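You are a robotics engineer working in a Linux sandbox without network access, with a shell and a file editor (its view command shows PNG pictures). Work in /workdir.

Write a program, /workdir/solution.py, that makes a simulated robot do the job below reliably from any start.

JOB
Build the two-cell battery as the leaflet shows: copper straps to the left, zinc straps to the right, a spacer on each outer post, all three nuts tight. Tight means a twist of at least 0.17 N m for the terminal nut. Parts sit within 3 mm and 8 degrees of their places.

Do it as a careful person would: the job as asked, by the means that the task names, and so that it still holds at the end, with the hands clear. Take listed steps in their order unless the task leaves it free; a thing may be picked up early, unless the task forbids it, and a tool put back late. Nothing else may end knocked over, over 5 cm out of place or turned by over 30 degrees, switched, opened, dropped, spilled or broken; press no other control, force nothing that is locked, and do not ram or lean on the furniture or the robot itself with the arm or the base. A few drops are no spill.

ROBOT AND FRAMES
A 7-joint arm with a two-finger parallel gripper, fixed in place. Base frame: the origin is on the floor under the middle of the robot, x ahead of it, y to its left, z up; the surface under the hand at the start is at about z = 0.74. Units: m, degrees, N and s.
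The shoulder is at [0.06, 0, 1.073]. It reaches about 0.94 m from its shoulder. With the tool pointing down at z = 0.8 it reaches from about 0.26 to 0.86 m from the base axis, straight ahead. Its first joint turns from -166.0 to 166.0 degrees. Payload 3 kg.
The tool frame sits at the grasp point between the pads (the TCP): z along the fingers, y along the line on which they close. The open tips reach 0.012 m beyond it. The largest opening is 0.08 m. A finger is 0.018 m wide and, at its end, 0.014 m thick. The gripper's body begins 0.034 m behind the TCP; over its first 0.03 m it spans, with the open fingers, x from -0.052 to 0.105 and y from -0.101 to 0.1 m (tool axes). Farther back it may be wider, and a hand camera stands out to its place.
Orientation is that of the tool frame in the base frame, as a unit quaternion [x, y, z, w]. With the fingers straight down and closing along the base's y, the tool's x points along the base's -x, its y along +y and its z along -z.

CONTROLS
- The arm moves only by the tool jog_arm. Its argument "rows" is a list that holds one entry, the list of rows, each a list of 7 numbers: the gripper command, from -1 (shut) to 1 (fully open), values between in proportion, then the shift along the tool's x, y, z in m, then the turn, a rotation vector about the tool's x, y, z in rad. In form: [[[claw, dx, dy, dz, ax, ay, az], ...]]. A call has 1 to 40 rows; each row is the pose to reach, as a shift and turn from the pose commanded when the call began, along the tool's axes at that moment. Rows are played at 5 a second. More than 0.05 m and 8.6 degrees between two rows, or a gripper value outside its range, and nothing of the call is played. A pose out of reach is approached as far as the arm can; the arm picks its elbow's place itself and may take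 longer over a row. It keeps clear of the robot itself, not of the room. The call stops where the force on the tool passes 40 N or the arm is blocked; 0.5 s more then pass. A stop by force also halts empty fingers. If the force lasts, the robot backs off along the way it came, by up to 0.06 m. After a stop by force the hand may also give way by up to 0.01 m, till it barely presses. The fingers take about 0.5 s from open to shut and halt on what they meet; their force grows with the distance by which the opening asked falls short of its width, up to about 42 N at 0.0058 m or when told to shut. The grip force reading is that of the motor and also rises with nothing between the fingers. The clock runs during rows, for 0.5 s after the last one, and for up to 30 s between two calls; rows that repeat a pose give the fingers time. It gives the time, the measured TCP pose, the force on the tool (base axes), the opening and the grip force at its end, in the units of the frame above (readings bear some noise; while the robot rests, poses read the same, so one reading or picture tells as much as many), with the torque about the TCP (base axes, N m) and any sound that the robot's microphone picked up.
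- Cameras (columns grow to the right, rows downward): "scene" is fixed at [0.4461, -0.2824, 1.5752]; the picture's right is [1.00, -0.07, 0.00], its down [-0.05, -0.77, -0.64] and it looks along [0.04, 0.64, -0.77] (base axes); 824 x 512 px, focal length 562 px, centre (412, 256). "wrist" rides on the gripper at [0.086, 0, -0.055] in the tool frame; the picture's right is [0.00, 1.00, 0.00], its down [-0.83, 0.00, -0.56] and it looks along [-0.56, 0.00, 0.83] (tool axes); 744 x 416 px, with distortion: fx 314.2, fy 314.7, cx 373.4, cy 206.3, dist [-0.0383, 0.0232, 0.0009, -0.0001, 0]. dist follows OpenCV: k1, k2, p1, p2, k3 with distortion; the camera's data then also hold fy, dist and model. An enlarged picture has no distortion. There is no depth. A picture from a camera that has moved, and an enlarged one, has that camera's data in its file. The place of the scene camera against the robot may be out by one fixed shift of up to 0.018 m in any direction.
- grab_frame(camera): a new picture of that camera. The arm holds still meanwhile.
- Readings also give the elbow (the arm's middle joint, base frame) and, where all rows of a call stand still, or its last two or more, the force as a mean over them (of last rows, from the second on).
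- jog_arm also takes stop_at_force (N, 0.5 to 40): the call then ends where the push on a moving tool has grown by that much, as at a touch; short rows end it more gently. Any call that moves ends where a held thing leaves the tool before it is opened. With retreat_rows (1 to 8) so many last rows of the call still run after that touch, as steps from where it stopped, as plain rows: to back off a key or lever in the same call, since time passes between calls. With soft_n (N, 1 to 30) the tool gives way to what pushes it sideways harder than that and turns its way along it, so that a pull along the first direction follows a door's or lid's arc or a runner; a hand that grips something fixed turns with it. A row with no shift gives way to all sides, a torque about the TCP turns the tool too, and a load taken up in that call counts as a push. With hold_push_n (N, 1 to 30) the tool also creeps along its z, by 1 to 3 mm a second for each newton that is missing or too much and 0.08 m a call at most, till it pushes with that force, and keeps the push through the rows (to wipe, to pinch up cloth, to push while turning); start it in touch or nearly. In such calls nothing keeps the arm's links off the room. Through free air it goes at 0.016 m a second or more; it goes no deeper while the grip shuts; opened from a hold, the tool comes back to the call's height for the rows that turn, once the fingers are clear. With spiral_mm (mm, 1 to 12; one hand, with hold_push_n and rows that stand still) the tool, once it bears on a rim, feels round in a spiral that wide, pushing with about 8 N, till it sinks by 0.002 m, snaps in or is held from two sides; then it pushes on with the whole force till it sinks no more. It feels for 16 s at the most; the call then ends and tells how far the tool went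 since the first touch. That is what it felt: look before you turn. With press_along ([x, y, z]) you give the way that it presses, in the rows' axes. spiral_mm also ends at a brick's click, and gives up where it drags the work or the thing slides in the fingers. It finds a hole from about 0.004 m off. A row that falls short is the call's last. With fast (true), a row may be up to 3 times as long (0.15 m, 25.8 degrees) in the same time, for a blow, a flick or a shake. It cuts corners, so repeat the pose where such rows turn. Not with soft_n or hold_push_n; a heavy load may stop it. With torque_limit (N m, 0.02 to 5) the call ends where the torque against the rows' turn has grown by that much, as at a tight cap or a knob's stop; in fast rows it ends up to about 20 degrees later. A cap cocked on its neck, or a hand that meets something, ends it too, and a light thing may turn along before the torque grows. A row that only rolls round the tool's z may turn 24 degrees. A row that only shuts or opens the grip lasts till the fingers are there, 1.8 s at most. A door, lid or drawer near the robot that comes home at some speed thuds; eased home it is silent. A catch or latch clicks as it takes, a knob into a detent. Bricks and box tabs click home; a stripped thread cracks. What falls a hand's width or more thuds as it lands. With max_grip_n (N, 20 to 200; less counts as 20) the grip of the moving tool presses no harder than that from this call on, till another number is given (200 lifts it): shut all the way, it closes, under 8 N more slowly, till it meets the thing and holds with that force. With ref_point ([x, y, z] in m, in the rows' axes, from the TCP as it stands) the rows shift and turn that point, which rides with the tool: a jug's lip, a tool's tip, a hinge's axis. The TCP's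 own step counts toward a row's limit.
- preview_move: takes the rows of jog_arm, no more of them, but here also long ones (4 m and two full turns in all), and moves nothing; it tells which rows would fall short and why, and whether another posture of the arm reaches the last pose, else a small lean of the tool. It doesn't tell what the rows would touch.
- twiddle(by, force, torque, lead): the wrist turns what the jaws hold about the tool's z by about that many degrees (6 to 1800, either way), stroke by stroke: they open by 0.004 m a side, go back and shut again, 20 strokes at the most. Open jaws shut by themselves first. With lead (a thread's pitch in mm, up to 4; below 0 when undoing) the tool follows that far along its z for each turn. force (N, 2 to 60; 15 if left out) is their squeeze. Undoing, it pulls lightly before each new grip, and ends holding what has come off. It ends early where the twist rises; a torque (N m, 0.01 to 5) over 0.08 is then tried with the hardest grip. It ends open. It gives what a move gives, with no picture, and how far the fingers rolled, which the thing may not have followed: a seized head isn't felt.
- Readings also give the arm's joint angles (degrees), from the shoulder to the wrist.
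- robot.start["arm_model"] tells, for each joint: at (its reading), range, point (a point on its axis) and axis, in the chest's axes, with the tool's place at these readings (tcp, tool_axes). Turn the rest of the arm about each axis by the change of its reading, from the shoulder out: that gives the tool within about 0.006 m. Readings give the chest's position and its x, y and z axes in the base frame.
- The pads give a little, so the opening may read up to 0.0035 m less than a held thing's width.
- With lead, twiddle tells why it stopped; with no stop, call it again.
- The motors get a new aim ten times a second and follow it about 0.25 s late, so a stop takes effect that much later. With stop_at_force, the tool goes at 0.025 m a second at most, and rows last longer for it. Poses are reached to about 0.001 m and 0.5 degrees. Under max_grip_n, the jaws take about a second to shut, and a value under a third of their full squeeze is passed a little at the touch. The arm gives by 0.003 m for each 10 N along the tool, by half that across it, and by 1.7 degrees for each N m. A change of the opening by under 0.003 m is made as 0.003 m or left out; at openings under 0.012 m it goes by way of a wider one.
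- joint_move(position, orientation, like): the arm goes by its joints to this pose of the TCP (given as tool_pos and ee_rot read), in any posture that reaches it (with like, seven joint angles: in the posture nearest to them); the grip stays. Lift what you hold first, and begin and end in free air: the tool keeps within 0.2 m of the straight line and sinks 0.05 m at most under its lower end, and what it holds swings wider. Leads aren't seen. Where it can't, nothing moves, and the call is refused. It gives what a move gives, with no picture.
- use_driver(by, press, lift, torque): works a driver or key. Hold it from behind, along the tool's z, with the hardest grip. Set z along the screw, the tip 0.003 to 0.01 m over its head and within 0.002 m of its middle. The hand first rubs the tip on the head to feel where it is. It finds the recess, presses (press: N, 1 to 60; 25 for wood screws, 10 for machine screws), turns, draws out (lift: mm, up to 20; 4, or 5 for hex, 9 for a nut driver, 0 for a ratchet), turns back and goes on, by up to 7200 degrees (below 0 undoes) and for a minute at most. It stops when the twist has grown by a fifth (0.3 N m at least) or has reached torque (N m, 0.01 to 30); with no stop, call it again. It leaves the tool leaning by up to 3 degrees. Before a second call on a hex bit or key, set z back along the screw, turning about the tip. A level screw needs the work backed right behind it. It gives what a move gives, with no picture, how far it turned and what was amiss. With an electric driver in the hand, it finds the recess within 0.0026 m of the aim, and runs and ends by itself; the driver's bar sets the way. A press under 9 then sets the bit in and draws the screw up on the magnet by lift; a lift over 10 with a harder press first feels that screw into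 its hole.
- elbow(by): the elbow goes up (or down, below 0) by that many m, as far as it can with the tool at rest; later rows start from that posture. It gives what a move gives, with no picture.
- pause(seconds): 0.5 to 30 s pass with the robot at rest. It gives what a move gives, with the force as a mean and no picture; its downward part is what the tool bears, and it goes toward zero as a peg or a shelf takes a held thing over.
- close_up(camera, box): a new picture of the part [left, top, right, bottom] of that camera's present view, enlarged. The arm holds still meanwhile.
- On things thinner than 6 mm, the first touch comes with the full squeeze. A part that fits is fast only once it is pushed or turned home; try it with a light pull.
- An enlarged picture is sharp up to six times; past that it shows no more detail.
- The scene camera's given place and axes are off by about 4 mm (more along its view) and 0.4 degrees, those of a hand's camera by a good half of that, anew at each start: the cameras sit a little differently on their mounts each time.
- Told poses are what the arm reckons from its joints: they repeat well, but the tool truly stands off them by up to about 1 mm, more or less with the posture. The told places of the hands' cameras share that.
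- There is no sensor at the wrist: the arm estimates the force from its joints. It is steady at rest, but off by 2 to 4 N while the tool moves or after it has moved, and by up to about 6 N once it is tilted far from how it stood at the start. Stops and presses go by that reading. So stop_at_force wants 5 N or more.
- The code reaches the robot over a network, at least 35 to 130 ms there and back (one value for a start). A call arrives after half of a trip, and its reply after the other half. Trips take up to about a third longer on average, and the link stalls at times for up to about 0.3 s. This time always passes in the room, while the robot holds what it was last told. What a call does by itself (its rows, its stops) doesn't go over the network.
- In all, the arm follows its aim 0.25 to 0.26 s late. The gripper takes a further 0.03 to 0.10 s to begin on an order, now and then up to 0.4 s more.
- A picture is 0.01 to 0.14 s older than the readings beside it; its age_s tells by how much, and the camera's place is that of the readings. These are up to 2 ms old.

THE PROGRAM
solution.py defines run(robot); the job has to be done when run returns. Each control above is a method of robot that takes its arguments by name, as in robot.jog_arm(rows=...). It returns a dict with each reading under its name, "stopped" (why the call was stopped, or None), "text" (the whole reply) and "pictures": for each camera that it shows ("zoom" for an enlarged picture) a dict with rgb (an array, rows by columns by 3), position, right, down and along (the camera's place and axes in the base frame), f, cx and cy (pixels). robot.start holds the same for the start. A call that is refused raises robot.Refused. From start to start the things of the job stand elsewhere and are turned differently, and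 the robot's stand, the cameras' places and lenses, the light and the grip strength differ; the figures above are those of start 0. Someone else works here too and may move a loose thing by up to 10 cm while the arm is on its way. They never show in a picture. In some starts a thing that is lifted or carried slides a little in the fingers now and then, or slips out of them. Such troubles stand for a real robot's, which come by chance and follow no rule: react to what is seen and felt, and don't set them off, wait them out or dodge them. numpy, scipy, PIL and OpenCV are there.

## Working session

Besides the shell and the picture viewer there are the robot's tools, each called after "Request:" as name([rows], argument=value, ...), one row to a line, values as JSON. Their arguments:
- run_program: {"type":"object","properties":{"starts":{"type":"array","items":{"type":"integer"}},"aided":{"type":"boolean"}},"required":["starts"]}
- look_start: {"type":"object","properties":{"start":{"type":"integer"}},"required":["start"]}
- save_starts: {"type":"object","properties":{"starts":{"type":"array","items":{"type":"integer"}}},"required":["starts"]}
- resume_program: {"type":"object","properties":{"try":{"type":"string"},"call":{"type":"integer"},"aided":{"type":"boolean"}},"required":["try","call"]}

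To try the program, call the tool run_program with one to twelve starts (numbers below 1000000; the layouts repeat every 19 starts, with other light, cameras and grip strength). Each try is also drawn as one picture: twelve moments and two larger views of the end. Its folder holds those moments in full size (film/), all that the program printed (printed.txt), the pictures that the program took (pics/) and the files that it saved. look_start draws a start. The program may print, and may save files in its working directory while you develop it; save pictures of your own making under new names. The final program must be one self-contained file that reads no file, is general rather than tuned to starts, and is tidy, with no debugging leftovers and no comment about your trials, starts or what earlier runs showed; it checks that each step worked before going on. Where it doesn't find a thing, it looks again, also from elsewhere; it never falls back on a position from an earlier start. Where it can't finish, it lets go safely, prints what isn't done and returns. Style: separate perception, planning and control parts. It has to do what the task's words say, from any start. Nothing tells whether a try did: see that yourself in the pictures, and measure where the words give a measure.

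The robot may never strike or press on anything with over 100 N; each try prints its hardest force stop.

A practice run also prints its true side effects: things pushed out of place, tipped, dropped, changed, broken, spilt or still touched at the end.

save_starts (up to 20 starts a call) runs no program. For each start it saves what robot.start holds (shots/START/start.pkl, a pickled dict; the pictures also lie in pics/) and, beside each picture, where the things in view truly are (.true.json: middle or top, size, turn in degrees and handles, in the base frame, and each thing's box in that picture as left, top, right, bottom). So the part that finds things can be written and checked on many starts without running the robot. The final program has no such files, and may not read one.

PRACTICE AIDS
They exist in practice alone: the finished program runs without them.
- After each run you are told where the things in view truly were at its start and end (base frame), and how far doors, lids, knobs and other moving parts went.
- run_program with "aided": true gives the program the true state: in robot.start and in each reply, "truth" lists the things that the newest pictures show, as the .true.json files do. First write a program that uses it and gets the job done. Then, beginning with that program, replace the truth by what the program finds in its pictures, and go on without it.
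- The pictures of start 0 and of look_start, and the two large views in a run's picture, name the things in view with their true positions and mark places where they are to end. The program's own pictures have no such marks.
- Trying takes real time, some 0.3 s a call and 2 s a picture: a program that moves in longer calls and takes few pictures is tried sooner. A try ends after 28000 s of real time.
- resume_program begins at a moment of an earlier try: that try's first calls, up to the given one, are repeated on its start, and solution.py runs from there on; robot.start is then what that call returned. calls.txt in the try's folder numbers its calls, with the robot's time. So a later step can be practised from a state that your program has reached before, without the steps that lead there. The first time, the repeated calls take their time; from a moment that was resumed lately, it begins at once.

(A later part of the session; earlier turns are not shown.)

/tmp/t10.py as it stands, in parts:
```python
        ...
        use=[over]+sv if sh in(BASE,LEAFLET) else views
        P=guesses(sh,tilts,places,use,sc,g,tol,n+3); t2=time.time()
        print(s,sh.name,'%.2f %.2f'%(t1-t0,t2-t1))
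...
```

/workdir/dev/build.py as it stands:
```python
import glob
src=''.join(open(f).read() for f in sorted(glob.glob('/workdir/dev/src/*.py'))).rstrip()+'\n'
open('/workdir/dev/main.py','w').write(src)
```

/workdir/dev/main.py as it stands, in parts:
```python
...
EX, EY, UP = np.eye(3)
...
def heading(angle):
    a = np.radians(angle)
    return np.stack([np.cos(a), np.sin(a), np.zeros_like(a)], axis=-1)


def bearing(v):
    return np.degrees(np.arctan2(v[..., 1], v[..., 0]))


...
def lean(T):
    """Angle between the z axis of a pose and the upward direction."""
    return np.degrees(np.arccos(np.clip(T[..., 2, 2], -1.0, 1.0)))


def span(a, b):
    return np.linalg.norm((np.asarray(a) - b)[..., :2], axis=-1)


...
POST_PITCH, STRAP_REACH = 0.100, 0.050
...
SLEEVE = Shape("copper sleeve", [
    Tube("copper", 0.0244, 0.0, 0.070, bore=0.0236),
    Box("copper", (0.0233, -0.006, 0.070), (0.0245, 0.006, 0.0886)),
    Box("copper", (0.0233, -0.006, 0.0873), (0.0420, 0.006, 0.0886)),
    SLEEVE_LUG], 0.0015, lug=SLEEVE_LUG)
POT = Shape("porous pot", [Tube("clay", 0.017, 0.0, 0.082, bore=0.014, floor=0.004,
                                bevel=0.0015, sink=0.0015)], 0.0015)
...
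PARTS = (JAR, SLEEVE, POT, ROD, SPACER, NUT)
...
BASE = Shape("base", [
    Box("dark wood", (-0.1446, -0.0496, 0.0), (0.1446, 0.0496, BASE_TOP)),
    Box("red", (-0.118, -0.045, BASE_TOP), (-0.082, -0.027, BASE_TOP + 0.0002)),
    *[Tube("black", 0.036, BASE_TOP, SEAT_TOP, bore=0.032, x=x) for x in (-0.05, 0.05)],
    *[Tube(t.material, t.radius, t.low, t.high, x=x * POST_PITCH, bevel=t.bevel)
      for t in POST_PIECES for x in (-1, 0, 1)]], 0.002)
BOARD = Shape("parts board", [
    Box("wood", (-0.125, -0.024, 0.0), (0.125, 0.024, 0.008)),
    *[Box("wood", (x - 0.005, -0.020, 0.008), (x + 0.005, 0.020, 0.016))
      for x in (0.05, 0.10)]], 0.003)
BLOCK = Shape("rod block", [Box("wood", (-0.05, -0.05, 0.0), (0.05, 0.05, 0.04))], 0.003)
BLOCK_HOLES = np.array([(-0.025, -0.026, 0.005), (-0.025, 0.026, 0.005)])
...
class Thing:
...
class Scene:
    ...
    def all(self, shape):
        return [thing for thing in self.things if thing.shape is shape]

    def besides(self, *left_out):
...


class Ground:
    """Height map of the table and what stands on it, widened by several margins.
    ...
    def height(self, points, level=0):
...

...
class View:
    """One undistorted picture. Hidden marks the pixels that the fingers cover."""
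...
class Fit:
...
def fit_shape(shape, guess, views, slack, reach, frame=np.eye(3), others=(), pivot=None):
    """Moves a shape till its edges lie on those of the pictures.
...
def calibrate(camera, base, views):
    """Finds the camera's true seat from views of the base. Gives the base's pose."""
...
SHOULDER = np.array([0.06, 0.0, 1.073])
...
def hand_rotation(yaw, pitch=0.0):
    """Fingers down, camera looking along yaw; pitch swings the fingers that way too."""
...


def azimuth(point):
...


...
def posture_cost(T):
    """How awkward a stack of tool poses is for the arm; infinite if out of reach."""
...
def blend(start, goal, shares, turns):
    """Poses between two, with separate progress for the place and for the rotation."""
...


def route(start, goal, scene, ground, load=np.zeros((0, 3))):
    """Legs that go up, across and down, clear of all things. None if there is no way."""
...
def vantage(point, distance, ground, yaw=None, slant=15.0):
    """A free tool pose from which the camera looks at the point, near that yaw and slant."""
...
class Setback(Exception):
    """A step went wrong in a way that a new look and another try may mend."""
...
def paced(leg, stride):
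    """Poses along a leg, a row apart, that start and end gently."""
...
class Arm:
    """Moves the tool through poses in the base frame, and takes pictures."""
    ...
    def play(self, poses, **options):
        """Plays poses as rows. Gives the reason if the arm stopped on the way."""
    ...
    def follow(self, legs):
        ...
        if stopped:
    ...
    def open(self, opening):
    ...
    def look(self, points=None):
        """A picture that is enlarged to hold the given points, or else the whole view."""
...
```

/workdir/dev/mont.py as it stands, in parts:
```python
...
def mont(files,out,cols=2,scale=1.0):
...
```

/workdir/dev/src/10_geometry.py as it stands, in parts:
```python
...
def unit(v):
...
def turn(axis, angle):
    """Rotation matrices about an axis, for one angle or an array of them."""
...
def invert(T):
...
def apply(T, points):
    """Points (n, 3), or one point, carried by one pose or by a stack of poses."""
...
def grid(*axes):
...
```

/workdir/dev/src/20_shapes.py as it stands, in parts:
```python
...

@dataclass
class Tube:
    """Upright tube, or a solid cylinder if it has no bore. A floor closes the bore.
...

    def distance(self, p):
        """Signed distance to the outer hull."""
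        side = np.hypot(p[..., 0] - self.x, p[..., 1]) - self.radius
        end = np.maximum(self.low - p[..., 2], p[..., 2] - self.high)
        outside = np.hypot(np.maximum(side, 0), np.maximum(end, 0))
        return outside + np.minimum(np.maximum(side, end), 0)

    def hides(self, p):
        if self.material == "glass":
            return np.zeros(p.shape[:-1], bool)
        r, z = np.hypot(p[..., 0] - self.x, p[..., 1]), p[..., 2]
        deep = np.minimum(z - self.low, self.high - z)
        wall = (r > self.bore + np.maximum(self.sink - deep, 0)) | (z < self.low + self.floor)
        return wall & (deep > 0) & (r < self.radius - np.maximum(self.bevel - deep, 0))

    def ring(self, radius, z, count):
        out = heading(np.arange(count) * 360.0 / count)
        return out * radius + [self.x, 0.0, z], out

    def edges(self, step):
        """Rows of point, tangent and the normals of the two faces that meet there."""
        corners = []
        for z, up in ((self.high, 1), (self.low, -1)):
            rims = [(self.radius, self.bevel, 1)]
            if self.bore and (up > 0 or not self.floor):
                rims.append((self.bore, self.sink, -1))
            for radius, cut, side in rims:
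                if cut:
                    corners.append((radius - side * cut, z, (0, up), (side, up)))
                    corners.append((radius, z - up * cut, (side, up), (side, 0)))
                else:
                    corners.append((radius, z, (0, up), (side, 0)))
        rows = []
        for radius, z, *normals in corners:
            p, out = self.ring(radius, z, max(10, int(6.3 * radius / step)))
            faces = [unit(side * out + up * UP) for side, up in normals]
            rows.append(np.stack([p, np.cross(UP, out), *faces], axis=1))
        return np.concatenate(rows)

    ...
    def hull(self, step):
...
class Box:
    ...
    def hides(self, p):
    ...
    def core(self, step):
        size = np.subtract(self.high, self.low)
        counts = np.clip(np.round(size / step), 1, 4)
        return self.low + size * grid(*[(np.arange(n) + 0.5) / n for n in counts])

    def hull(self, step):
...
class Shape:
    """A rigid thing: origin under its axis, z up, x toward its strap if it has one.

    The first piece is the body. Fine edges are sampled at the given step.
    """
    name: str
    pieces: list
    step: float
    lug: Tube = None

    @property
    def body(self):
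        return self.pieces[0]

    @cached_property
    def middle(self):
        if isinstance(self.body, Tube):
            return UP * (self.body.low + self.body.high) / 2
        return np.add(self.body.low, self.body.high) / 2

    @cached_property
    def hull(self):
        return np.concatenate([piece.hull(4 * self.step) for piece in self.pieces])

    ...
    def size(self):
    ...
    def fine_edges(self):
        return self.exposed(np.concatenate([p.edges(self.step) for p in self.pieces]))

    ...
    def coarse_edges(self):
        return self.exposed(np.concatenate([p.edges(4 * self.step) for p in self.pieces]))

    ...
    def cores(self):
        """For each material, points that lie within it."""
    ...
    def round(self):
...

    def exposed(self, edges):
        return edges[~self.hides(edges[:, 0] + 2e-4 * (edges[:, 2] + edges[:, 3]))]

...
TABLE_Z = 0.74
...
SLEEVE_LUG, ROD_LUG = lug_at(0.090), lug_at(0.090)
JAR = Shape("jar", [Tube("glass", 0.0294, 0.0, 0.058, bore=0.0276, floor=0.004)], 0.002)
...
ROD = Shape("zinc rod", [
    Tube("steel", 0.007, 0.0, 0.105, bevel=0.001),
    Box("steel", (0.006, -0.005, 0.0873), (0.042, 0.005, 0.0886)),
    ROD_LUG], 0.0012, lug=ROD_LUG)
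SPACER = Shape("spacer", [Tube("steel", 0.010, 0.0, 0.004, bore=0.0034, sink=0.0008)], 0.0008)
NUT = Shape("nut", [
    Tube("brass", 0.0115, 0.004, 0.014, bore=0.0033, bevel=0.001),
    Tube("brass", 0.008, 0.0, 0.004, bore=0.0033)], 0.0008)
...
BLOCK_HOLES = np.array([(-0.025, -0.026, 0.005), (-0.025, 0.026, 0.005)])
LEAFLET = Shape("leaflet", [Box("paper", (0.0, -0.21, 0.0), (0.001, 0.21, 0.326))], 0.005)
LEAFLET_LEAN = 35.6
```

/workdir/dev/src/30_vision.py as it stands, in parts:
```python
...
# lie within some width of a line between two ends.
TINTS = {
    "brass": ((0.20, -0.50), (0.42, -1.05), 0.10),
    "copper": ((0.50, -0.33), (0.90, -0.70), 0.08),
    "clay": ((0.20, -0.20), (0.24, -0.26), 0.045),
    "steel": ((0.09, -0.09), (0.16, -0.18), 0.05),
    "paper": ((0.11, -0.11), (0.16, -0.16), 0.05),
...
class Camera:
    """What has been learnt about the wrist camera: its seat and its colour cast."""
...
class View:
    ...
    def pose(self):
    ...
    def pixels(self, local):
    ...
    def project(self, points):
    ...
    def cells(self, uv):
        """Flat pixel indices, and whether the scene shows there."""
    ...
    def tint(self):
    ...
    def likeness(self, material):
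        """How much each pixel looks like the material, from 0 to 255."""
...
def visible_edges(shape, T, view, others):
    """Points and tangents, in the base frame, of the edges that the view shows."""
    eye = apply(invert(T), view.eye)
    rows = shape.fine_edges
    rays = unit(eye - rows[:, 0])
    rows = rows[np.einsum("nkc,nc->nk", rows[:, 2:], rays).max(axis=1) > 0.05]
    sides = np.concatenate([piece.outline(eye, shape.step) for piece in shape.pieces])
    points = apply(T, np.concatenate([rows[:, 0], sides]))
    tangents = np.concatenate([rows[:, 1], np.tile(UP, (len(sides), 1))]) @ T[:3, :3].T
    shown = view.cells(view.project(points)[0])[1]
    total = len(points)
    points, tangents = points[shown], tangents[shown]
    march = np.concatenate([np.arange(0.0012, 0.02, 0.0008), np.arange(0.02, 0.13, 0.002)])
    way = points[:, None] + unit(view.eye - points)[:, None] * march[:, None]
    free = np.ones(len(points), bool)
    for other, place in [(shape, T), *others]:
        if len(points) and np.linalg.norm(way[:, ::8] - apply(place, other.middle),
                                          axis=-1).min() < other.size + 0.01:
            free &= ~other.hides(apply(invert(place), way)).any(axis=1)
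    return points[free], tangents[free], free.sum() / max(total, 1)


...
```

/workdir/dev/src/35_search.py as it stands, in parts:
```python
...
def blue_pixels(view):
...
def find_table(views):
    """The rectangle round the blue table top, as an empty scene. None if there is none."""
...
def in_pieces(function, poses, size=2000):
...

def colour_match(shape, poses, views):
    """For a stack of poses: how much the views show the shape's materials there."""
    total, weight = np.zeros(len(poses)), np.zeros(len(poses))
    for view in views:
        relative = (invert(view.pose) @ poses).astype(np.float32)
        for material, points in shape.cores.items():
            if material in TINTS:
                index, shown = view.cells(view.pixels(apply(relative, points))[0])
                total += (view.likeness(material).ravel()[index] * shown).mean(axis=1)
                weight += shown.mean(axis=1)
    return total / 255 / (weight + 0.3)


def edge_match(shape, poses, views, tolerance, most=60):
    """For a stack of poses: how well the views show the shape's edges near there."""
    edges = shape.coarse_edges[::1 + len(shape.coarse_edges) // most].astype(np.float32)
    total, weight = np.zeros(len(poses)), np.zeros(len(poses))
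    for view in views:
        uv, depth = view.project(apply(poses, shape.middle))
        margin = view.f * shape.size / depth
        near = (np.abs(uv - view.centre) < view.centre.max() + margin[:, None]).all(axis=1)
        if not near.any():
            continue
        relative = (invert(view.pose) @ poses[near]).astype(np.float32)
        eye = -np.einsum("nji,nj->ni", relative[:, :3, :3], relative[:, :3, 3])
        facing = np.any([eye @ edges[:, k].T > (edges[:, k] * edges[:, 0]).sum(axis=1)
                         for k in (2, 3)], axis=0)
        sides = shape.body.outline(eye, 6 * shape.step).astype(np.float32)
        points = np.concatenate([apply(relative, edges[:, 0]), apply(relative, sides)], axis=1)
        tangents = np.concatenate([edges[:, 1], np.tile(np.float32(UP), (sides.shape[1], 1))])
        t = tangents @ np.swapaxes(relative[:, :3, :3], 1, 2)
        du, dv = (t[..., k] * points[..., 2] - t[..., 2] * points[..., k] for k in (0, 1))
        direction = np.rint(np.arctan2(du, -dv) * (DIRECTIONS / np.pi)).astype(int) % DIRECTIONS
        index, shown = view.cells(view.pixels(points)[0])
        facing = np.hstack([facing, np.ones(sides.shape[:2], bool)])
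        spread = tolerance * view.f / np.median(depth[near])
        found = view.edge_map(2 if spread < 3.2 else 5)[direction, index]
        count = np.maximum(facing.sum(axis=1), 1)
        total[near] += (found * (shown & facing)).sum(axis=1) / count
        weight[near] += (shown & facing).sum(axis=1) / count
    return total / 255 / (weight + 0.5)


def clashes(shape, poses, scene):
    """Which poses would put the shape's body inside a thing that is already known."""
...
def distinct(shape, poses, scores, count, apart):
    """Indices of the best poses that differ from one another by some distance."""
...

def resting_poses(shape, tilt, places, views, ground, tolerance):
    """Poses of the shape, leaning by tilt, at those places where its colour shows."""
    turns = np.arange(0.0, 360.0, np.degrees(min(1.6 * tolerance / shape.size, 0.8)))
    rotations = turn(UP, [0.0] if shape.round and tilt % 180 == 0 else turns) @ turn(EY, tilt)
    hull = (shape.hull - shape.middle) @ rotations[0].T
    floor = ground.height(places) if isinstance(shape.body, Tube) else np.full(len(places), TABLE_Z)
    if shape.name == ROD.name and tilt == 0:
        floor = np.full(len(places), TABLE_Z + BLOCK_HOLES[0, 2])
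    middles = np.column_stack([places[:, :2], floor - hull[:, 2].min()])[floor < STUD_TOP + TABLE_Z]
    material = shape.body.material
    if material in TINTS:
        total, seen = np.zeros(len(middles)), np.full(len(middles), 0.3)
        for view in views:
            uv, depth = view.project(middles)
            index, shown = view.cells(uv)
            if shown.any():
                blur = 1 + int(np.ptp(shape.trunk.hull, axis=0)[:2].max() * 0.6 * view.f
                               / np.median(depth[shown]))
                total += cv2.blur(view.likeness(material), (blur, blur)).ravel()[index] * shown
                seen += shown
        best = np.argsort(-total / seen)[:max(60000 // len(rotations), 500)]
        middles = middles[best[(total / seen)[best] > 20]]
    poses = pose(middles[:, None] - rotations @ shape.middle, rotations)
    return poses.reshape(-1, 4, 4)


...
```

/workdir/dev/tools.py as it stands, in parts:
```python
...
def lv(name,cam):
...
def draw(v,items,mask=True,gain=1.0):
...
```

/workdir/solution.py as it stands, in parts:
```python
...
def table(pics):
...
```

```bash
cd /workdir; python - <<'E'
p='dev/src/20_shapes.py'; s=open(p).read()
s=s.replace('''@dataclass
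class Tube:''','''def slab(start, ray, low, high):
    """The stretch of each ray that lies between two bounds."""
    ray = np.where(np.abs(ray) < 1e-9, 1e-9, ray)
    a, b = (low - start) / ray, (high - start) / ray
    return np.minimum(a, b), np.maximum(a, b)


def shared(*stretches):
    """The length that stretches of rays have in common, from just past their start."""
    begins, ends = zip(*stretches)
    return np.maximum(np.min(ends, axis=0) - np.maximum(np.max(begins, axis=0), 3e-4), 0.0)


@dataclass
class Tube:''')
a=s.index('    def hides(self, p):\n        if self.material == "glass"'); b=s.index('    def ring(')
s=s[:a]+'''    def blocks(self, start, ray):
        """Which rays of sight run through the wall."""
        if self.material == "glass":
            return np.zeros(len(start), bool)
        flat, way = start[:, :2] - [self.x, 0.0], ray[:, :2]
        speed = (way ** 2).sum(axis=1) + 1e-12
        nearest = -(flat * way).sum(axis=1) / speed
        gap = ((flat + way * nearest[:, None]) ** 2).sum(axis=1)
        outer, inner = (np.sqrt(np.maximum(r * r - gap, 0.0) / speed)
                        for r in (self.radius, self.bore))
        cut = max(self.bevel, self.sink)
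        solid = slab(start[:, 2], ray[:, 2], self.low + cut, self.high - cut)
        hollow = slab(start[:, 2], ray[:, 2], self.low + max(cut, self.floor), self.high - cut)
        return (shared(solid, (nearest - outer, nearest + outer))
                - shared(hollow, (nearest - inner, nearest + inner))) > 3e-4

'''+s[b:]
s=s.replace('''    def hides(self, p):
        return ((p > self.low) & (p < self.high)).all(axis=-1)
''','''    def blocks(self, start, ray):
        begins, ends = slab(start, ray, np.array(self.low), np.array(self.high))
        return shared(*zip(begins.T, ends.T)) > 3e-4
''')
s=s.replace('''        counts = np.clip(np.round(size / step), 1, 4)''','''        counts = np.clip(np.round(size / min(step, size.max() / 4)), 1, 4)''')
a=s.index('    @cached_property\n    def trunk'); b=s.index('    @property\n    def round')
s=s[:a]+s[b:]
a=s.index('    def exposed(self, edges)'); b=s.index('    def distance(self, p):\n        return np.min([')
s=s[:a]+'''    def edges(self, step):
        """The edges of all pieces, but for those that are buried in another piece."""
        rows = []
        for piece in self.pieces:
            edges = piece.edges(step)
            beside = edges[:, 0] + 3e-4 * (edges[:, 2] + edges[:, 3])
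            gaps = [other.distance(beside) for other in self.pieces if other is not piece]
            rows.append(edges[np.min(gaps + [np.ones(len(edges))], axis=0) > 0])
        return np.concatenate(rows)

    def blocks(self, start, ray):
        return np.any([piece.blocks(start, ray) for piece in self.pieces], axis=0)

'''+s[b:]
s=s.replace("self.exposed(np.concatenate([p.edges(self.step) for p in self.pieces]))","self.edges(self.step)")
s=s.replace("self.exposed(np.concatenate([p.edges(4 * self.step) for p in self.pieces]))","self.edges(4 * self.step)")
s=s.replace('''    The first piece is the body. Fine edges are sampled at the given step.
    """
    name: str
    pieces: list
    step: float
    lug: Tube = None
''','''    The first piece is the body. Fine edges are sampled at the given step. Mark is the
    index of the piece whose colour is the easiest to spot.
    """
    name: str
    pieces: list
    step: float
    lug: Tube = None
    mark: int = 0
''')
s=s.replace("0.0012, lug=ROD_LUG)","0.0012, lug=ROD_LUG, mark=2)")
a=s.index('    @cached_property\n    def middle'); b=s.index('    @cached_property\n    def hull')
s=s[:a]+'''    @property
    def middle(self):
        return self.body.middle

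'''+s[b:]
s=s.replace('''    def distance(self, p):
        """Signed distance to the outer hull."""''','''    @property
    def middle(self):
        return np.array([self.x, 0.0, (self.low + self.high) / 2])

    def distance(self, p):
        """Signed distance to the outer hull."""''')
s=s.replace('''    def distance(self, p):
        q = np.maximum(''','''    @property
    def middle(self):
        return np.add(self.low, self.high) / 2

    def distance(self, p):
        q = np.maximum(''')
open(p,'w').write(s)

p='dev/src/30_vision.py'; s=open(p).read()
a=s.index('    march = np.conc'); b=s.index('    return points[free]')
s=s[:a]+'''    rays = unit(view.eye - points)
    free = np.ones(len(points), bool)
    for other, place in [(shape, T), *others]:
        to_other = apply(place, other.middle) - points
        if (np.linalg.norm(np.cross(to_other, rays), axis=1) < other.size).any():
            free &= ~other.blocks(apply(invert(place), points), rays @ place[:3, :3])
'''+s[b:]
open(p,'w').write(s)

p='dev/src/35_search.py'; s=open(p).read()
a=s.index('def resting_poses')
s=s[:a]+'''def colour_at(piece, points, views):
    """How much the views show the piece's colour round each of the points."""
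    total, seen = np.zeros(len(points)), np.full(len(points), 0.3)
    breadth = np.median(np.ptp(piece.hull(0.01), axis=0))
    for view in views:
        uv, depth = view.project(points)
        index, shown = view.cells(uv)
        if shown.any():
            blur = 1 + int(0.6 * breadth * view.f / np.median(depth[shown]))
            total += cv2.blur(view.likeness(piece.material), (blur, blur)).ravel()[index] * shown
            seen += shown
    return total / 255 / seen


def resting_poses(shape, stance, spots, views, tolerance, most):
    """Poses of a shape that rests in the stance, turned any way, on some of the spots."""
    turns = np.arange(0.0, 360.0, np.degrees(min(1.6 * tolerance / shape.size, 0.8)))
    rotations = turn(UP, [0.0] if shape.round and abs(stance[2, 2]) > 0.99 else turns) @ stance
    mark = shape.pieces[shape.mark]
    places = spots - UP * ((shape.hull - mark.middle) @ stance[2]).min()
    if mark.material in TINTS:
        colour = colour_at(mark, places, views)
        best = np.argsort(-colour)[:most // len(rotations)]
        places = places[best[colour[best] > 0.08]]
    return pose(places[:, None] - rotations @ mark.middle, rotations).reshape(-1, 4, 4)


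def guesses(shape, stances, spots, views, scene, tolerance, count):
    """The most likely rough poses of a shape."""
    poses = np.concatenate([resting_poses(shape, stance, spots, views, tolerance,
                                          100000 // len(stances)) for stance in stances])
    if not len(poses):
        return []
    first = in_pieces(lambda T: edge_match(shape, T, views, tolerance, most=24) if shape is JAR
                      else colour_match(shape, T, views), poses)
    poses = poses[np.argsort(-first)[:15000]]
    poses = poses[~clashes(shape, poses, scene)][:5000]
    if not len(poses):
        return []
    scores = in_pieces(lambda T: edge_match(shape, T, views, tolerance, most=100)
                       * (0.3 + colour_match(shape, T, views)), poses)
    return poses[distinct(shape, poses, scores, count, 0.5 * shape.size)]


'''
open(p,'w').write(s)
s=open('/tmp/t10.py').read()
s=s.replace("P=guesses(sh,tilts,places,use,sc,g,tol,n+3)","""places[:,2]=TABLE_Z+(.005 if sh is ROD else 0)
        if sh in(NUT,SPACER): places[:,2]=g.height(places)
        P=guesses(sh,turn(EY,tilts),places,use,sc,tol,n+3)""")
open('/tmp/t10.py','w').write(s)
E
python /tmp/t10.py 9
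```

```text
9 base 0.02 2.49
     [0.5642 0.3805 0.7398] 0 -45 edge 0.51 col 0.77 | q 0.75 seen 5.8 col 0.81 err 1.1
     [0.5642 0.3805 0.7398] 0 135 edge 0.51 col 0.47 | q 0.73 seen 5.8 col 0.52 err 1.1
     [0.6352 0.3101 0.7397] 0 135 edge 0.40 col 0.43 | q 0.47 seen 5.3 col 0.45 err 99.0
     [0.4934 0.4507 0.7402] 0 135 edge 0.37 col 0.43 | q 0.45 seen 5.4 col 0.46 err 100.7
   fit 2.27
9 leaflet 0.03 0.75
     [0.9041 0.4136 0.7409] 36 -117 edge 0.39 col 0.66 | q 0.42 seen 1.5 col 0.65 err 0.0
     [0.7867 0.4448 0.7428] 36 42 edge 0.39 col 0.68 | q 0.53 seen 1.4 col 0.30 err 0.0
     [0.8929 0.5167 0.7405] 36 -142 edge 0.33 col 0.68 | q 0.50 seen 1.1 col 0.68 err 0.0
     [0.9858 0.4809 0.7411] 36 -104 edge 0.33 col 0.75 | q 0.36 seen 1.3 col 0.67 err 0.0
   fit 0.19
9 rod block 0.03 1.23
     [0.797  0.2744 0.7403] 0 46 edge 0.58 col 0.73 | q 0.80 seen 5.4 col 0.74 err 0.5
     [0.797  0.2744 0.7403] 0 -44 edge 0.58 col 0.73 | q 0.80 seen 5.4 col 0.74 err 0.5
     [0.797  0.2744 0.7403] 0 136 edge 0.58 col 0.73 | q 0.80 seen 5.4 col 0.74 err 0.5
     [0.797  0.2744 0.7403] 0 -134 edge 0.57 col 0.73 | q 0.80 seen 5.4 col 0.74 err 0.5
   fit 0.40
9 parts board 0.03 0.56
     [0.5146 0.2301 0.7405] 1 -42 edge 0.56 col 0.73 | q 0.73 seen 6.8 col 0.58 err 1.1
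     [0.4979 0.2454 0.7408] 1 138 edge 0.54 col 0.68 | q 0.54 seen 7.1 col 0.60 err 21.6
     [0.5626 0.1864 0.7407] 0 138 edge 0.43 col 0.72 | q 0.46 seen 6.7 col 0.74 err 66.0
     [0.4643 0.2761 0.741 ] 1 -42 edge 0.42 col 0.73 | q 0.44 seen 7.2 col 0.75 err 67.1
   fit 0.78
9 copper sleeve 0.03 2.76
     [0.5955 0.4605 0.7399] 1 122 edge 0.57 col 0.69 | q 0.75 seen 5.7 col 0.71 err 0.5
     [0.3136 0.6008 0.7403] 1 123 edge 0.56 col 0.59 | q 0.77 seen 3.8 col 0.59 err 0.6
     [0.5955 0.4603 0.7399] 0 -102 edge 0.47 col 0.28 | q 0.51 seen 5.8 col 0.28 err 0.5
     [0.3142 0.5991 0.742 ] 1 -78 edge 0.46 col 0.28 | q 0.54 seen 4.0 col 0.25 err 2.2
     [0.5955 0.4604 0.74  ] 1 -138 edge 0.42 col 0.28 | q 0.51 seen 5.8 col 0.26 err 0.4
   fit 1.22
9 porous pot 0.03 0.54
     [0.6524 0.3934 0.742 ] 1 0 edge 0.62 col 0.73 | q 0.81 seen 6.2 col 0.81 err 2.0
     [0.6404 0.2276 0.7428] 0 0 edge 0.59 col 0.76 | q 0.79 seen 5.5 col 0.80 err 2.9
     [0.8763 0.7258 0.74  ] 0 0 edge 0.27 col 0.39 | q 0.00 seen 0.0 col 0.39 err 400.0
     [0.8407 0.6902 0.74  ] 0 0 edge 0.26 col 0.34 | q 0.00 seen 0.0 col 0.34 err 350.7
     [0.6302 0.3773 0.7396] 0 0 edge 0.23 col 0.44 | q 0.18 seen 6.6 col 0.27 err 28.5
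   fit 0.60
9 zinc rod 0.02 1.84
     [0.7605 0.2732 0.7451] 0 -44 edge 0.45 col 0.63 | q 0.78 seen 3.6 col 0.66 err 0.4
     [0.797  0.3104 0.745 ] 0 -44 edge 0.44 col 0.65 | q 0.73 seen 3.1 col 0.65 err 0.3
     [0.8712 0.3068 0.744 ] 1 -140 edge 0.31 col 0.71 | q 0.34 seen 3.1 col 0.67 err 73.9
     [0.84   0.3242 0.7441] 0 -98 edge 0.28 col 0.65 | q 0.37 seen 3.0 col 0.62 err 44.8
     [0.7837 0.2656 0.7448] 0 11 edge 0.29 col 0.54 | q 0.28 seen 3.3 col 0.54 err 24.6
   fit 0.65
9 nut 0.04 0.51
     [0.4172 0.2363 0.741 ] 0 0 edge 0.58 col 0.81 | q 0.78 seen 5.1 col 0.81 err 1.2
     [0.4754 0.2658 0.7483] 0 0 edge 0.58 col 0.80 | q 0.77 seen 6.8 col 0.80 err 0.6
     [0.4567 0.3317 0.7525] 90 -139 edge 0.50 col 0.73 | q 0.62 seen 7.4 col 0.75 err 8.6
     [0.481  0.2604 0.7578] 90 -48 edge 0.44 col 0.80 | q 0.38 seen 7.3 col 0.82 err 1.3
     [0.4654 0.3297 0.7532] 90 91 edge 0.45 col 0.77 | q 0.40 seen 7.4 col 0.76 err 9.6
     [0.4753 0.2755 0.7579] 90 -84 edge 0.43 col 0.82 | q 0.39 seen 7.2 col 0.78 err 1.2
   fit 1.08
9 spacer 0.03 0.27
     [0.5517 0.1963 0.7568] 0 0 edge 0.55 col 0.88 | q 0.78 seen 6.5 col 0.93 err 1.3
     [0.5886 0.1626 0.7565] 0 0 edge 0.53 col 0.90 | q 0.80 seen 5.9 col 0.90 err 0.9
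     [0.604  0.2896 0.7495] 0 0 edge 0.47 col 0.74 | q 0.61 seen 6.0 col 0.79 err 107.0
     [0.6059 0.287  0.7494] 0 0 edge 0.46 col 0.71 | q 0.60 seen 5.9 col 0.80 err 105.6
     [0.5886 0.1626 0.7565] 0 0 edge 0.50 col 0.59 | q 0.80 seen 5.9 col 0.90 err 0.9
   fit 0.59
9 jar 0.03 1.02
     [0.5022 0.5525 0.7403] 0 0 edge 0.55 col 0.00 | q 0.72 seen 6.7 col 0.00 err 0.8
     [0.1979 0.486  0.7416] 0 0 edge 0.50 col 0.00 | q 0.74 seen 2.6 col 0.00 err 1.9
     [0.6017 0.4584 0.7397] 0 0 edge 0.42 col 0.00 | q 0.18 seen 4.4 col 0.00 err 136.6
     [0.3174 0.6057 0.7403] 0 0 edge 0.38 col 0.00 | q 0.20 seen 3.2 col 0.00 err 168.3
     [0.7683 0.4937 0.7392] 0 0 edge 0.36 col 0.00 | q 0.39 seen 3.9 col 0.00 err 271.8
   fit 0.77
```

View /tmp/a9.png

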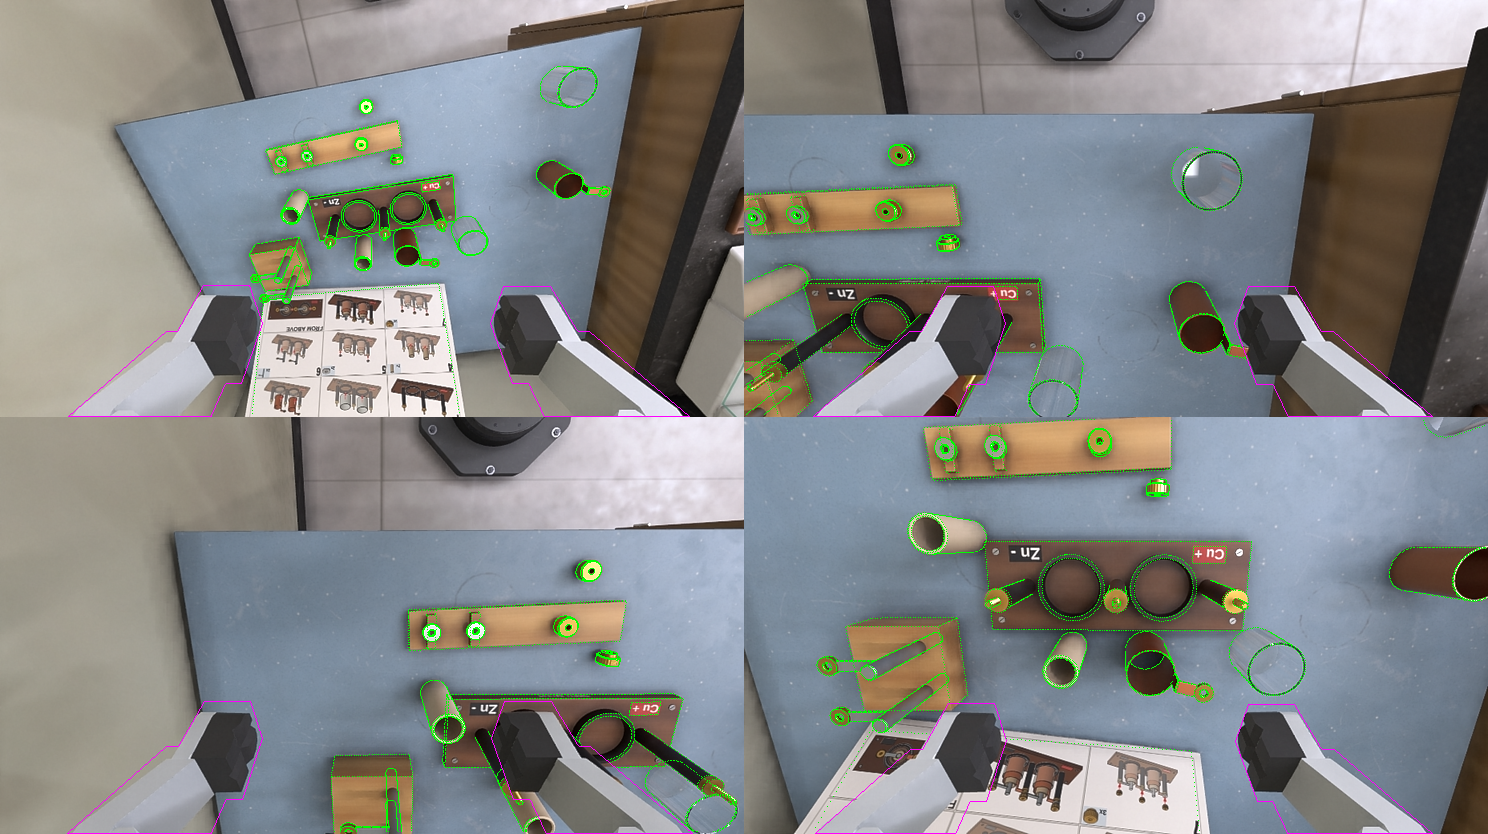

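```bash
cd /workdir; python - <<'E'
p='dev/src/20_shapes.py'; s=open(p).read()
s=s.replace('''LEAFLET = Shape("leaflet", [Box("paper", (0.0, -0.21, 0.0), (0.001, 0.21, 0.326))], 0.005)
''','''LEAFLET = Shape("leaflet", [Box("print", (0.0, -0.21, 0.0), (0.001, 0.21, 0.326))], 0.005)
''')
open(p,'w').write(s)
p='dev/src/30_vision.py'; s=open(p).read()
s=s.replace('''TINTS = {
''','''TINTS = {
    "table": ((-0.02, 0.02), (0.01, -0.01), 0.045),
''')
open(p,'w').write(s)
p='dev/src/35_search.py'; s=open(p).read()
a=s.index('def colour_match'); b=s.index('def edge_match')
s=s[:a]+'''def colour_match(cores, poses, views):
    """For a stack of poses: how much the views show each material at its points."""
    total, weight = np.zeros(len(poses)), np.zeros(len(poses))
    for view in views:
        relative = (invert(view.pose) @ poses).astype(np.float32)
        for material in [material for material in cores if material in TINTS]:
            index, shown = view.cells(view.pixels(apply(relative, cores[material]))[0])
            total += (view.likeness(material).ravel()[index] * shown).mean(axis=1)
            weight += shown.mean(axis=1)
    return total / 255 / (weight + 0.3)


'''+s[b:]
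s=s.replace('colour_match(shape, T','colour_match(shape.cores, T')
s+='''def find_leaflet(views, scene):
    """The leaflet faces the robot and leans back. Its white margin borders on the table."""
    half, stance = LEAFLET.body.high[1], turn(EY, LEAFLET_LEAN)
    across, up = np.linspace(-half + 0.01, half - 0.01, 8), np.linspace(0.02, 0.14, 3)
    margin = np.r_[grid([0.0], across, [0.007]), grid([0.0], [0.007 - half, half - 0.007], up)]
    border = np.r_[grid([0.0], across, [-0.012]), grid([0.0], [-0.012 - half, half + 0.012], [0.02])]
    depth, width = scene.table_size
    places = grid(np.arange(0.2, depth, 0.008), np.arange(half - width / 2, width / 2 - half, 0.008),
                  [TABLE_Z])
    poses = scene.table @ pose(places[:, None], turn(UP, np.arange(-30.0, 31.0, 2.0)) @ stance)
    poses = poses.reshape(-1, 4, 4)
    scores = in_pieces(lambda T: colour_match({"paper": margin}, T, views)
                       * colour_match({"table": border}, T, views), poses)
    if scores.max() < 0.2:
        return None
    return Thing(LEAFLET, poses[scores.argmax()])


'''
open(p,'w').write(s)
E
cat > /tmp/t11.py <<'E'
import sys; sys.path.insert(0,'/workdir/dev')
from tools import *
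ims=[]
for s in (1,5,7,9,12,14):
    cam=Camera(); over=lv(f'runs/009_start{s}/over',cam)
    cam.cast=np.median(over.tint[blue_pixels(over)],axis=0)
    sc=find_table([over]); t0=time.time(); L=find_leaflet([over],sc); print(s,time.time()-t0,sc.table_size,(invert(sc.table)@L.pose)[:3,3])
    im=draw(over,[]); 
    for u,v in over.project(apply(L.pose,LEAFLET.fine_edges[:,0]))[0]: cv2.circle(im,(int(u),int(v)),1,(0,0,255),-1)
    for u,v in over.project(apply(sc.table,grid([0,sc.table_size[0]],[-sc.table_size[1]/2,sc.table_size[1]/2],[.74])))[0]: cv2.circle(im,(int(u),int(v)),3,(0,255,255),-1)
    ims.append(im)
mont(ims,'/tmp/a.png',3,1)
E
python /tmp/t11.py
```

```text
1 0.18187832832336426 [0.7227 0.9207] [ 0.488  -0.0824  0.74  ]
5 0.1694784164428711 [0.7262 0.9207] [0.44   0.0856 0.74  ]
7 0.1744532585144043 [0.7227 0.9172] [ 0.48   -0.0166  0.74  ]
9 0.1636826992034912 [0.7192 0.9172] [ 0.456  -0.1046  0.74  ]
12 0.1650843620300293 [0.7227 0.9172] [ 0.464  -0.0806  0.74  ]
14 0.16533279418945312 [0.7298 0.9207] [ 0.496  -0.0344  0.74  ]
```

View /tmp/a.png

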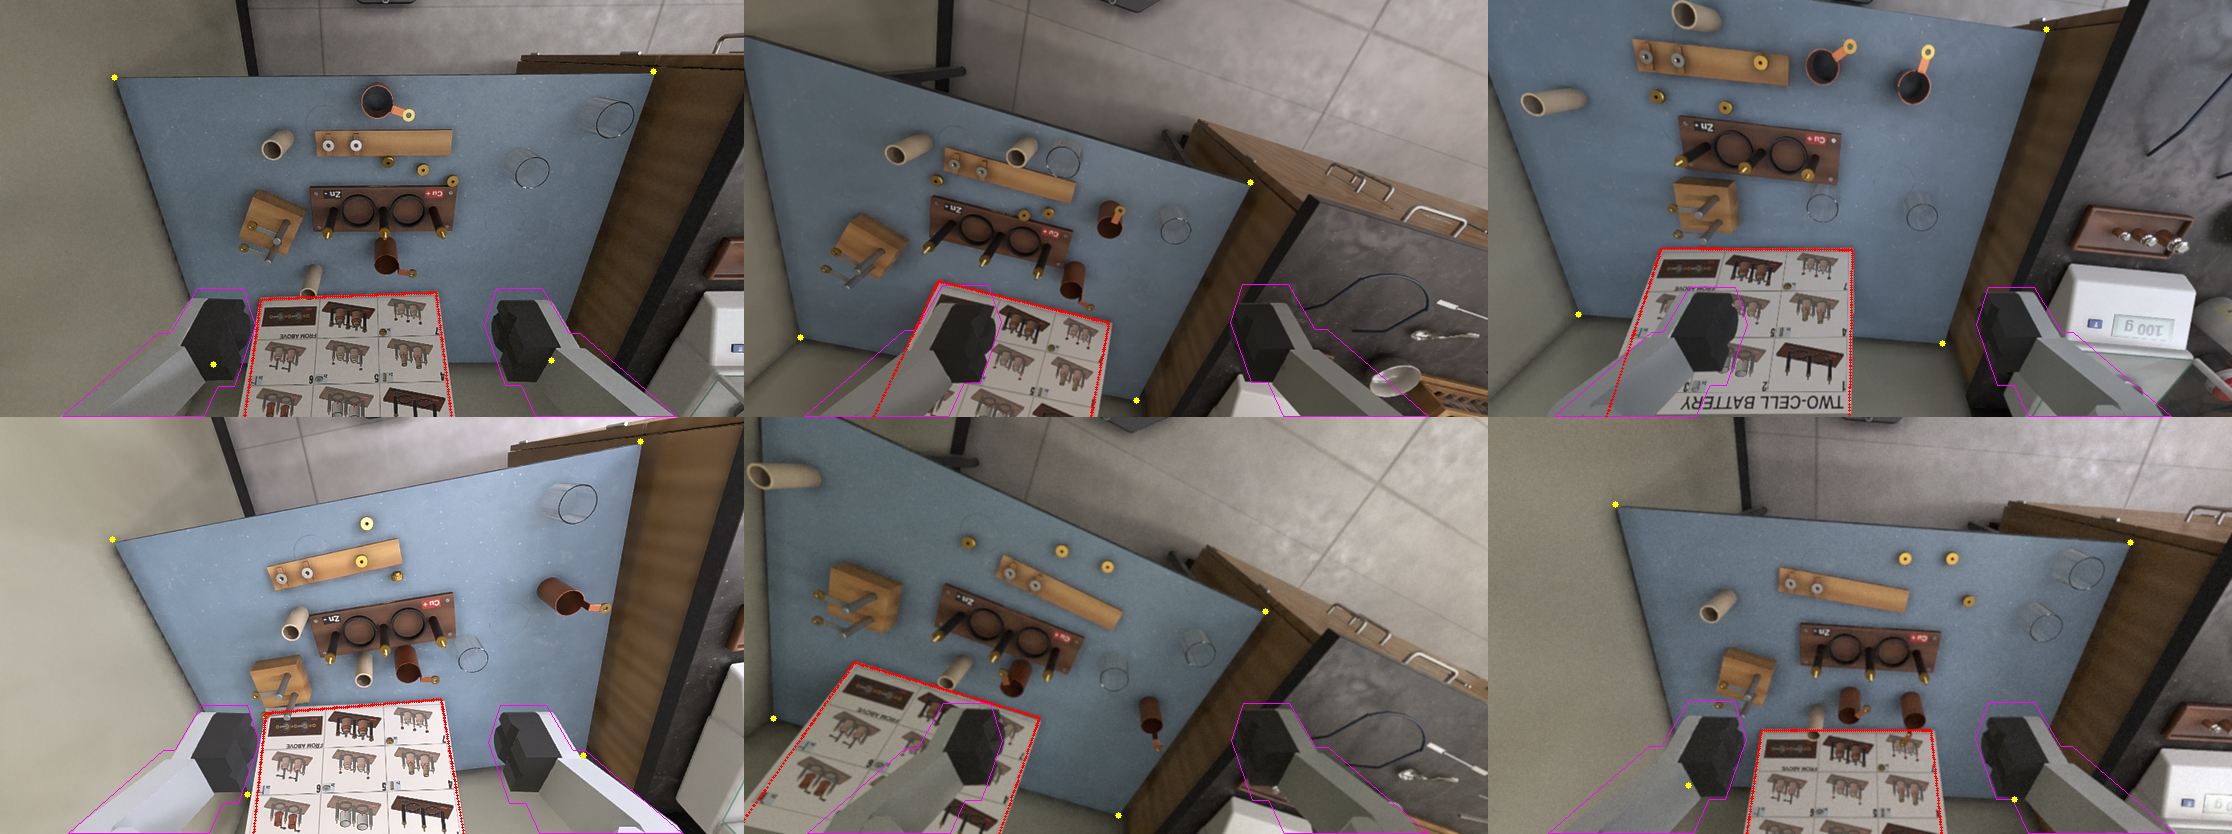

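```bash
cd /workdir; cat >> dev/src/35_search.py <<'E'
def upright(T, pivot):
    """The pose stood upright by the least turn about a point of the thing."""
    axis = unit(np.cross(T[:3, 2], UP))
    R = turn(axis, lean(T)) @ T[:3, :3]
    return pose(apply(T, pivot) - R @ pivot, R)


def best_views(shape, T, views, count):
    """The views that show the most of a thing, and largest."""
    def worth(view):
        uv, depth = view.project(apply(T, shape.hull[::7]))
        return view.cells(uv)[1].mean() ** 2 * view.f / np.median(depth)
    return sorted(views, key=worth, reverse=True)[:count]


def locate(shape, guess, views, others, error=0.003):
    """Refines a rough pose. A thing counts as level unless a leaning pose fits clearly better."""
    views = best_views(shape, guess, views, 4)
    yaw = np.degrees(error / shape.size) if not shape.round else 0.01
    level = Fit(guess, 0.0, 0.0)
    if lean(guess) < 30:
        level = fit_shape(shape, upright(guess, shape.middle), views,
                          (error, error, 0.0005, 0.1, 0.1, yaw), 3 * error, others=others)
        if shape not in PARTS:
            return level
    tilt = np.degrees(min(error / shape.size, 0.2))
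    free = fit_shape(shape, guess, views, (error, error, 0.003, tilt, tilt, tilt), 3 * error,
                     others=others)
    return free if free.quality > level.quality + 0.05 else level


def stances(shape, anyhow):
    """How a thing may rest: as it is put out for the job, or anyhow after a fall."""
    if not anyhow:
        return turn(EY, [0.0, 25.0, 90.0] if shape is NUT else [0.0])
    if shape.round:
        return turn(EY, [0.0, 25.0] if shape is SPACER else [0, 25, 65, 90, 115, 155, 180])
    roll = np.degrees(np.arccos((shape.body.radius - shape.lug.radius) / STRAP_REACH))
    rolls = np.r_[roll, -roll, np.arange(0.0, 360.0, 45.0)]
    return np.concatenate([turn(EY, [0.0, 180.0]), turn(EY, 90.0) @ turn(UP, rolls),
                           *[turn(EY, tilt) @ turn(UP, rolls[:2]) for tilt in (65.0, 115.0)]])


def search(shape, views, scene, near=None, anyhow=False, count=5):
    """Fits of the shape to the views, the best first. Near is a point and a radius."""
    tolerance = 0.003 if shape in PARTS else 0.007
    depth, width = scene.table_size
    spots = apply(scene.table, grid(np.arange(0.0, depth, 1.4 * tolerance),
                                    np.arange(-width / 2, width / 2, 1.4 * tolerance), [TABLE_Z]))
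    if near:
        spots = spots[span(spots, near[0]) < near[1]]
    if shape in (NUT, SPACER) or anyhow:
        supports = Ground(scene, [t for t in scene.things if t.shape not in (BASE, BOARD, BLOCK)])
        raised = np.column_stack([spots[:, :2], supports.height(spots, 2 if shape is ROD else 0)])
        spots = np.r_[spots, raised[np.abs(raised[:, 2] - TABLE_Z - 0.025) < 0.02]]
    elif shape is ROD:
        spots[:, 2] += BLOCK_HOLES[0, 2]
    rough = guesses(shape, stances(shape, anyhow), spots, views, scene, tolerance, count)
    fits = [locate(shape, T, views, scene.besides(), tolerance) for T in rough]
    fits = [fit for fit in fits if fit.quality > 0.45 and fit.seen > 0.5]
    return sorted(fits, key=lambda fit: -fit.quality * (
        1.0 + colour_match(shape.cores, fit.pose[None], views)[0]))


E
cat > dev/src/60_job.py <<'E'
# ======================================================================================
# Control: keeping track of the scene
# ======================================================================================

KIT = {BLOCK: 1, BOARD: 1, SLEEVE: 2, POT: 2, ROD: 2, NUT: 3, SPACER: 2, JAR: 2}


class Lookout:
    """Moves the camera about and keeps the scene up to date."""

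    def __init__(self, arm):
        self.arm = arm
        self.scene = None
        self.base = None

    def travel(self, goal, load=np.zeros((0, 3)), ground=None):
        legs = route(self.arm.aim, goal, self.scene, ground or Ground(self.scene), load)
        if legs is None:
            raise Setback("there is no clear way")
        self.arm.follow(legs)

    def view_of(self, point, distance, ground, **preferred):
        goal = vantage(point, distance, ground, **preferred)
        if goal is None:
            raise Setback("there is no room to look from")
        self.travel(goal, ground=ground)
        return self.arm.look()

    def overview(self, direction):
        """From high up: the table, the light's colour and the leaflet."""
        high = pose(SHOULDER + 0.42 * heading(direction) + 0.18 * UP, hand_rotation(direction, -8))
        shares = np.linspace(0.0, 1.0, 20)
        self.arm.play(paced(blend(self.arm.aim, high, shares, shares), 0.04))
        view = self.arm.look()
        self.arm.camera.cast = np.median(view.tint[blue_pixels(view)], axis=0)
        scene = find_table([view])
        leaflet = scene and scene.table_size.min() > 0.5 and find_leaflet([view], scene)
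        if leaflet:
            scene.things.append(leaflet)
            self.scene = scene

    def sweep(self, turned=0.0):
        """Views that together show all of the table that the arm can reach."""
        ground, table = Ground(self.scene), self.scene.table
        side = 0.27 * self.scene.table_size[1]
        points = [(0.15, -side), (0.15, 0.0), (0.15, side), (0.38, side), (0.38, 0.0), (0.38, -side)]
        return [self.view_of(apply(table, (x, y, TABLE_Z + 0.02)), 0.36, ground,
                             yaw=bearing(table[:3, 0]) + turned) for x, y in points]

    def find_base(self, views):
        """Finds the base, and looks at it from three sides to calibrate the camera."""
        fits = search(BASE, views, self.scene, count=3)
        if not fits:
            raise Setback("the base is not to be seen")
        base = Thing(BASE, fits[0].pose)
        self.scene.things.append(base)
        ground, middle, more = Ground(self.scene), base.pose[:3, 3], []
        for turned in (-85.0, 0.0, 85.0):
            self.travel(pose(middle + 0.23 * UP, hand_rotation(azimuth(middle) + turned)),
                        ground=ground)
            more.append(self.arm.look())
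        for _ in range(2):
            base.pose = calibrate(self.arm.camera, base.pose, more)
        self.base = base
        return more

    def take_stock(self, views, near=None, anyhow=False):
        """Searches the views for whatever is missing from the scene."""
        for shape, count in KIT.items():
            missing = count - len(self.scene.all(shape))
            if missing:
                for fit in search(shape, views, self.scene, near, anyhow, missing + 3):
                    if missing and not clashes(shape, fit.pose[None], self.scene)[0]:
                        self.scene.things.append(Thing(shape, fit.pose))
                        missing -= 1

    def survey(self):
        first = find_table([View(self.arm.robot.start["pictures"]["scene"], Camera())])
        direction = azimuth(apply(first.table, (first.table_size[0] / 2, 0, 0)))
        self.overview(direction)
        views = self.sweep()
        views += self.find_base(views)
        self.take_stock(views)


E
cat > dev/harness.py <<'E'
"""Development wrapper: logs calls, saves views, logs fits."""
import sys,time,pickle,cv2,numpy as np,os,resource
sys.path.insert(0,'/workdir/dev')
cv2.setNumThreads(1)
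np.set_printoptions(precision=4,suppress=True,linewidth=200)
class Spy:
    def __init__(s,robot): s.r=robot; s.start=robot.start; s.Refused=robot.Refused; s.n=0; s.last=robot.start; s.truth=robot.start.get('truth'); s.t=robot.start['t']
    def __getattr__(s,name):
        f=getattr(s.r,name)
        def call(**kw):
            r=f(**kw); s.n+=1
            if 'tool_pos' in r: s.last=r
            if r.get('truth'): s.truth=r['truth']
            if name not in('close_up','preview_move'):
                o={k:v for k,v in kw.items() if k!='rows'}
                extra={k:v for k,v in r.items() if k not in STD}
                print('#%d %s n=%d %s t=%.0f p=%s F=%s w=%.4f j=%s %s %s'%(s.n,name,len(kw.get('rows',[[]])[0]),o or '',r['t'],r['tool_pos'],r['wrist_force'],r['width'],[round(j) for j in r['joint angles']],r['stopped'] or '',extra or ''))
            return r
        return call
STD={'stopped','text','t','tool_pos','ee_rot','wrist_force','moment','width','grip_force','joint angles','elbow','chest position','chest axes','pictures','truth','scene','wrist','mean force',"joints allow a turn about the tool's z of"}
def setup(M,robot):
    sys.stdout=open('log.txt','w',buffering=1)
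    spy=Spy(robot); look=M.Arm.look; count=[0]
    def logged(self,points=None):
        v=look(self,points); v.name='v%03d'%count[0]; count[0]+=1
        cv2.imwrite(v.name+'.png',v.rgb[:,:,::-1],[cv2.IMWRITE_PNG_COMPRESSION,1])
        pickle.dump(dict(position=v.told[:3,3],right=v.told[:3,0],down=v.told[:3,1],along=v.told[:3,2],f=v.f,cx=v.centre[0]+.5,cy=v.centre[1]+.5,tp=self.tool[:3,3],tR=self.tool[:3,:3],w=self.width,truth=spy.truth,seat=self.camera.seat,cast=self.camera.cast),open(v.name+'.pkl','wb'))
        print('#%d look %s f=%.0f'%(spy.n,v.name,v.f)); return v
    M.Arm.look=logged
    return spy
def usage():
    u=resource.getrusage(resource.RUSAGE_SELF); return 'cpu %.0f s, mem %.0f MB'%(u.ru_utime+u.ru_stime,u.ru_maxrss/1024)
E
cat > solution.py <<'E'
import sys,time,pickle; sys.path.insert(0,'/workdir/dev')
import harness, numpy as np
import main as M
from main import *
def run(robot):
    t0=time.time(); robot=harness.setup(M,robot)
    arm=Arm(robot); lo=Lookout(arm); lo.survey()
    print('survey',time.time()-t0,harness.usage())
    sc=lo.scene
    pickle.dump(dict(table=sc.table,size=sc.table_size,things=[(t.shape.name,t.pose) for t in sc.things],seat=arm.camera.seat,cast=arm.camera.cast),open('scene.pkl','wb'))
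    for t in sc.things: print(t.shape.name,t.pose[:3,3],round(lean(t.pose)))
    rs=np.random.default_rng(int(abs(robot.start['tool_pos'][0])*1e4)); out=[]
    for k in range(40):
        az=azimuth(arm.aim[:3,3])+rs.uniform(-40,40); r=rs.uniform(.3,.92); a=rs.uniform(0,360); tilt=rs.uniform(0,55)
        T=pose(SHOULDER*[1,1,0]+r*heading(az)+UP*rs.uniform(.76,.9),turn(heading(a if r<.78 else az-90+rs.uniform(-50,50)),tilt)@hand_rotation(az+rs.uniform(-115,205)))
        s=np.linspace(0,1,12)[1:]; path=blend(arm.aim,T,s,s)
        rep=robot.preview_move(rows=arm.rows(path,arm.aim))
        out.append((T,float(posture_cost(T[None])[0]),{k:v for k,v in rep.items() if k!='pictures'}))
    pickle.dump(out,open('prev.pkl','wb'))
    print(time.time()-t0)
E
python dev/build.py; python -c "
import sys; sys.path.insert(0,'dev'); import main"
```

```text
(no output)
```

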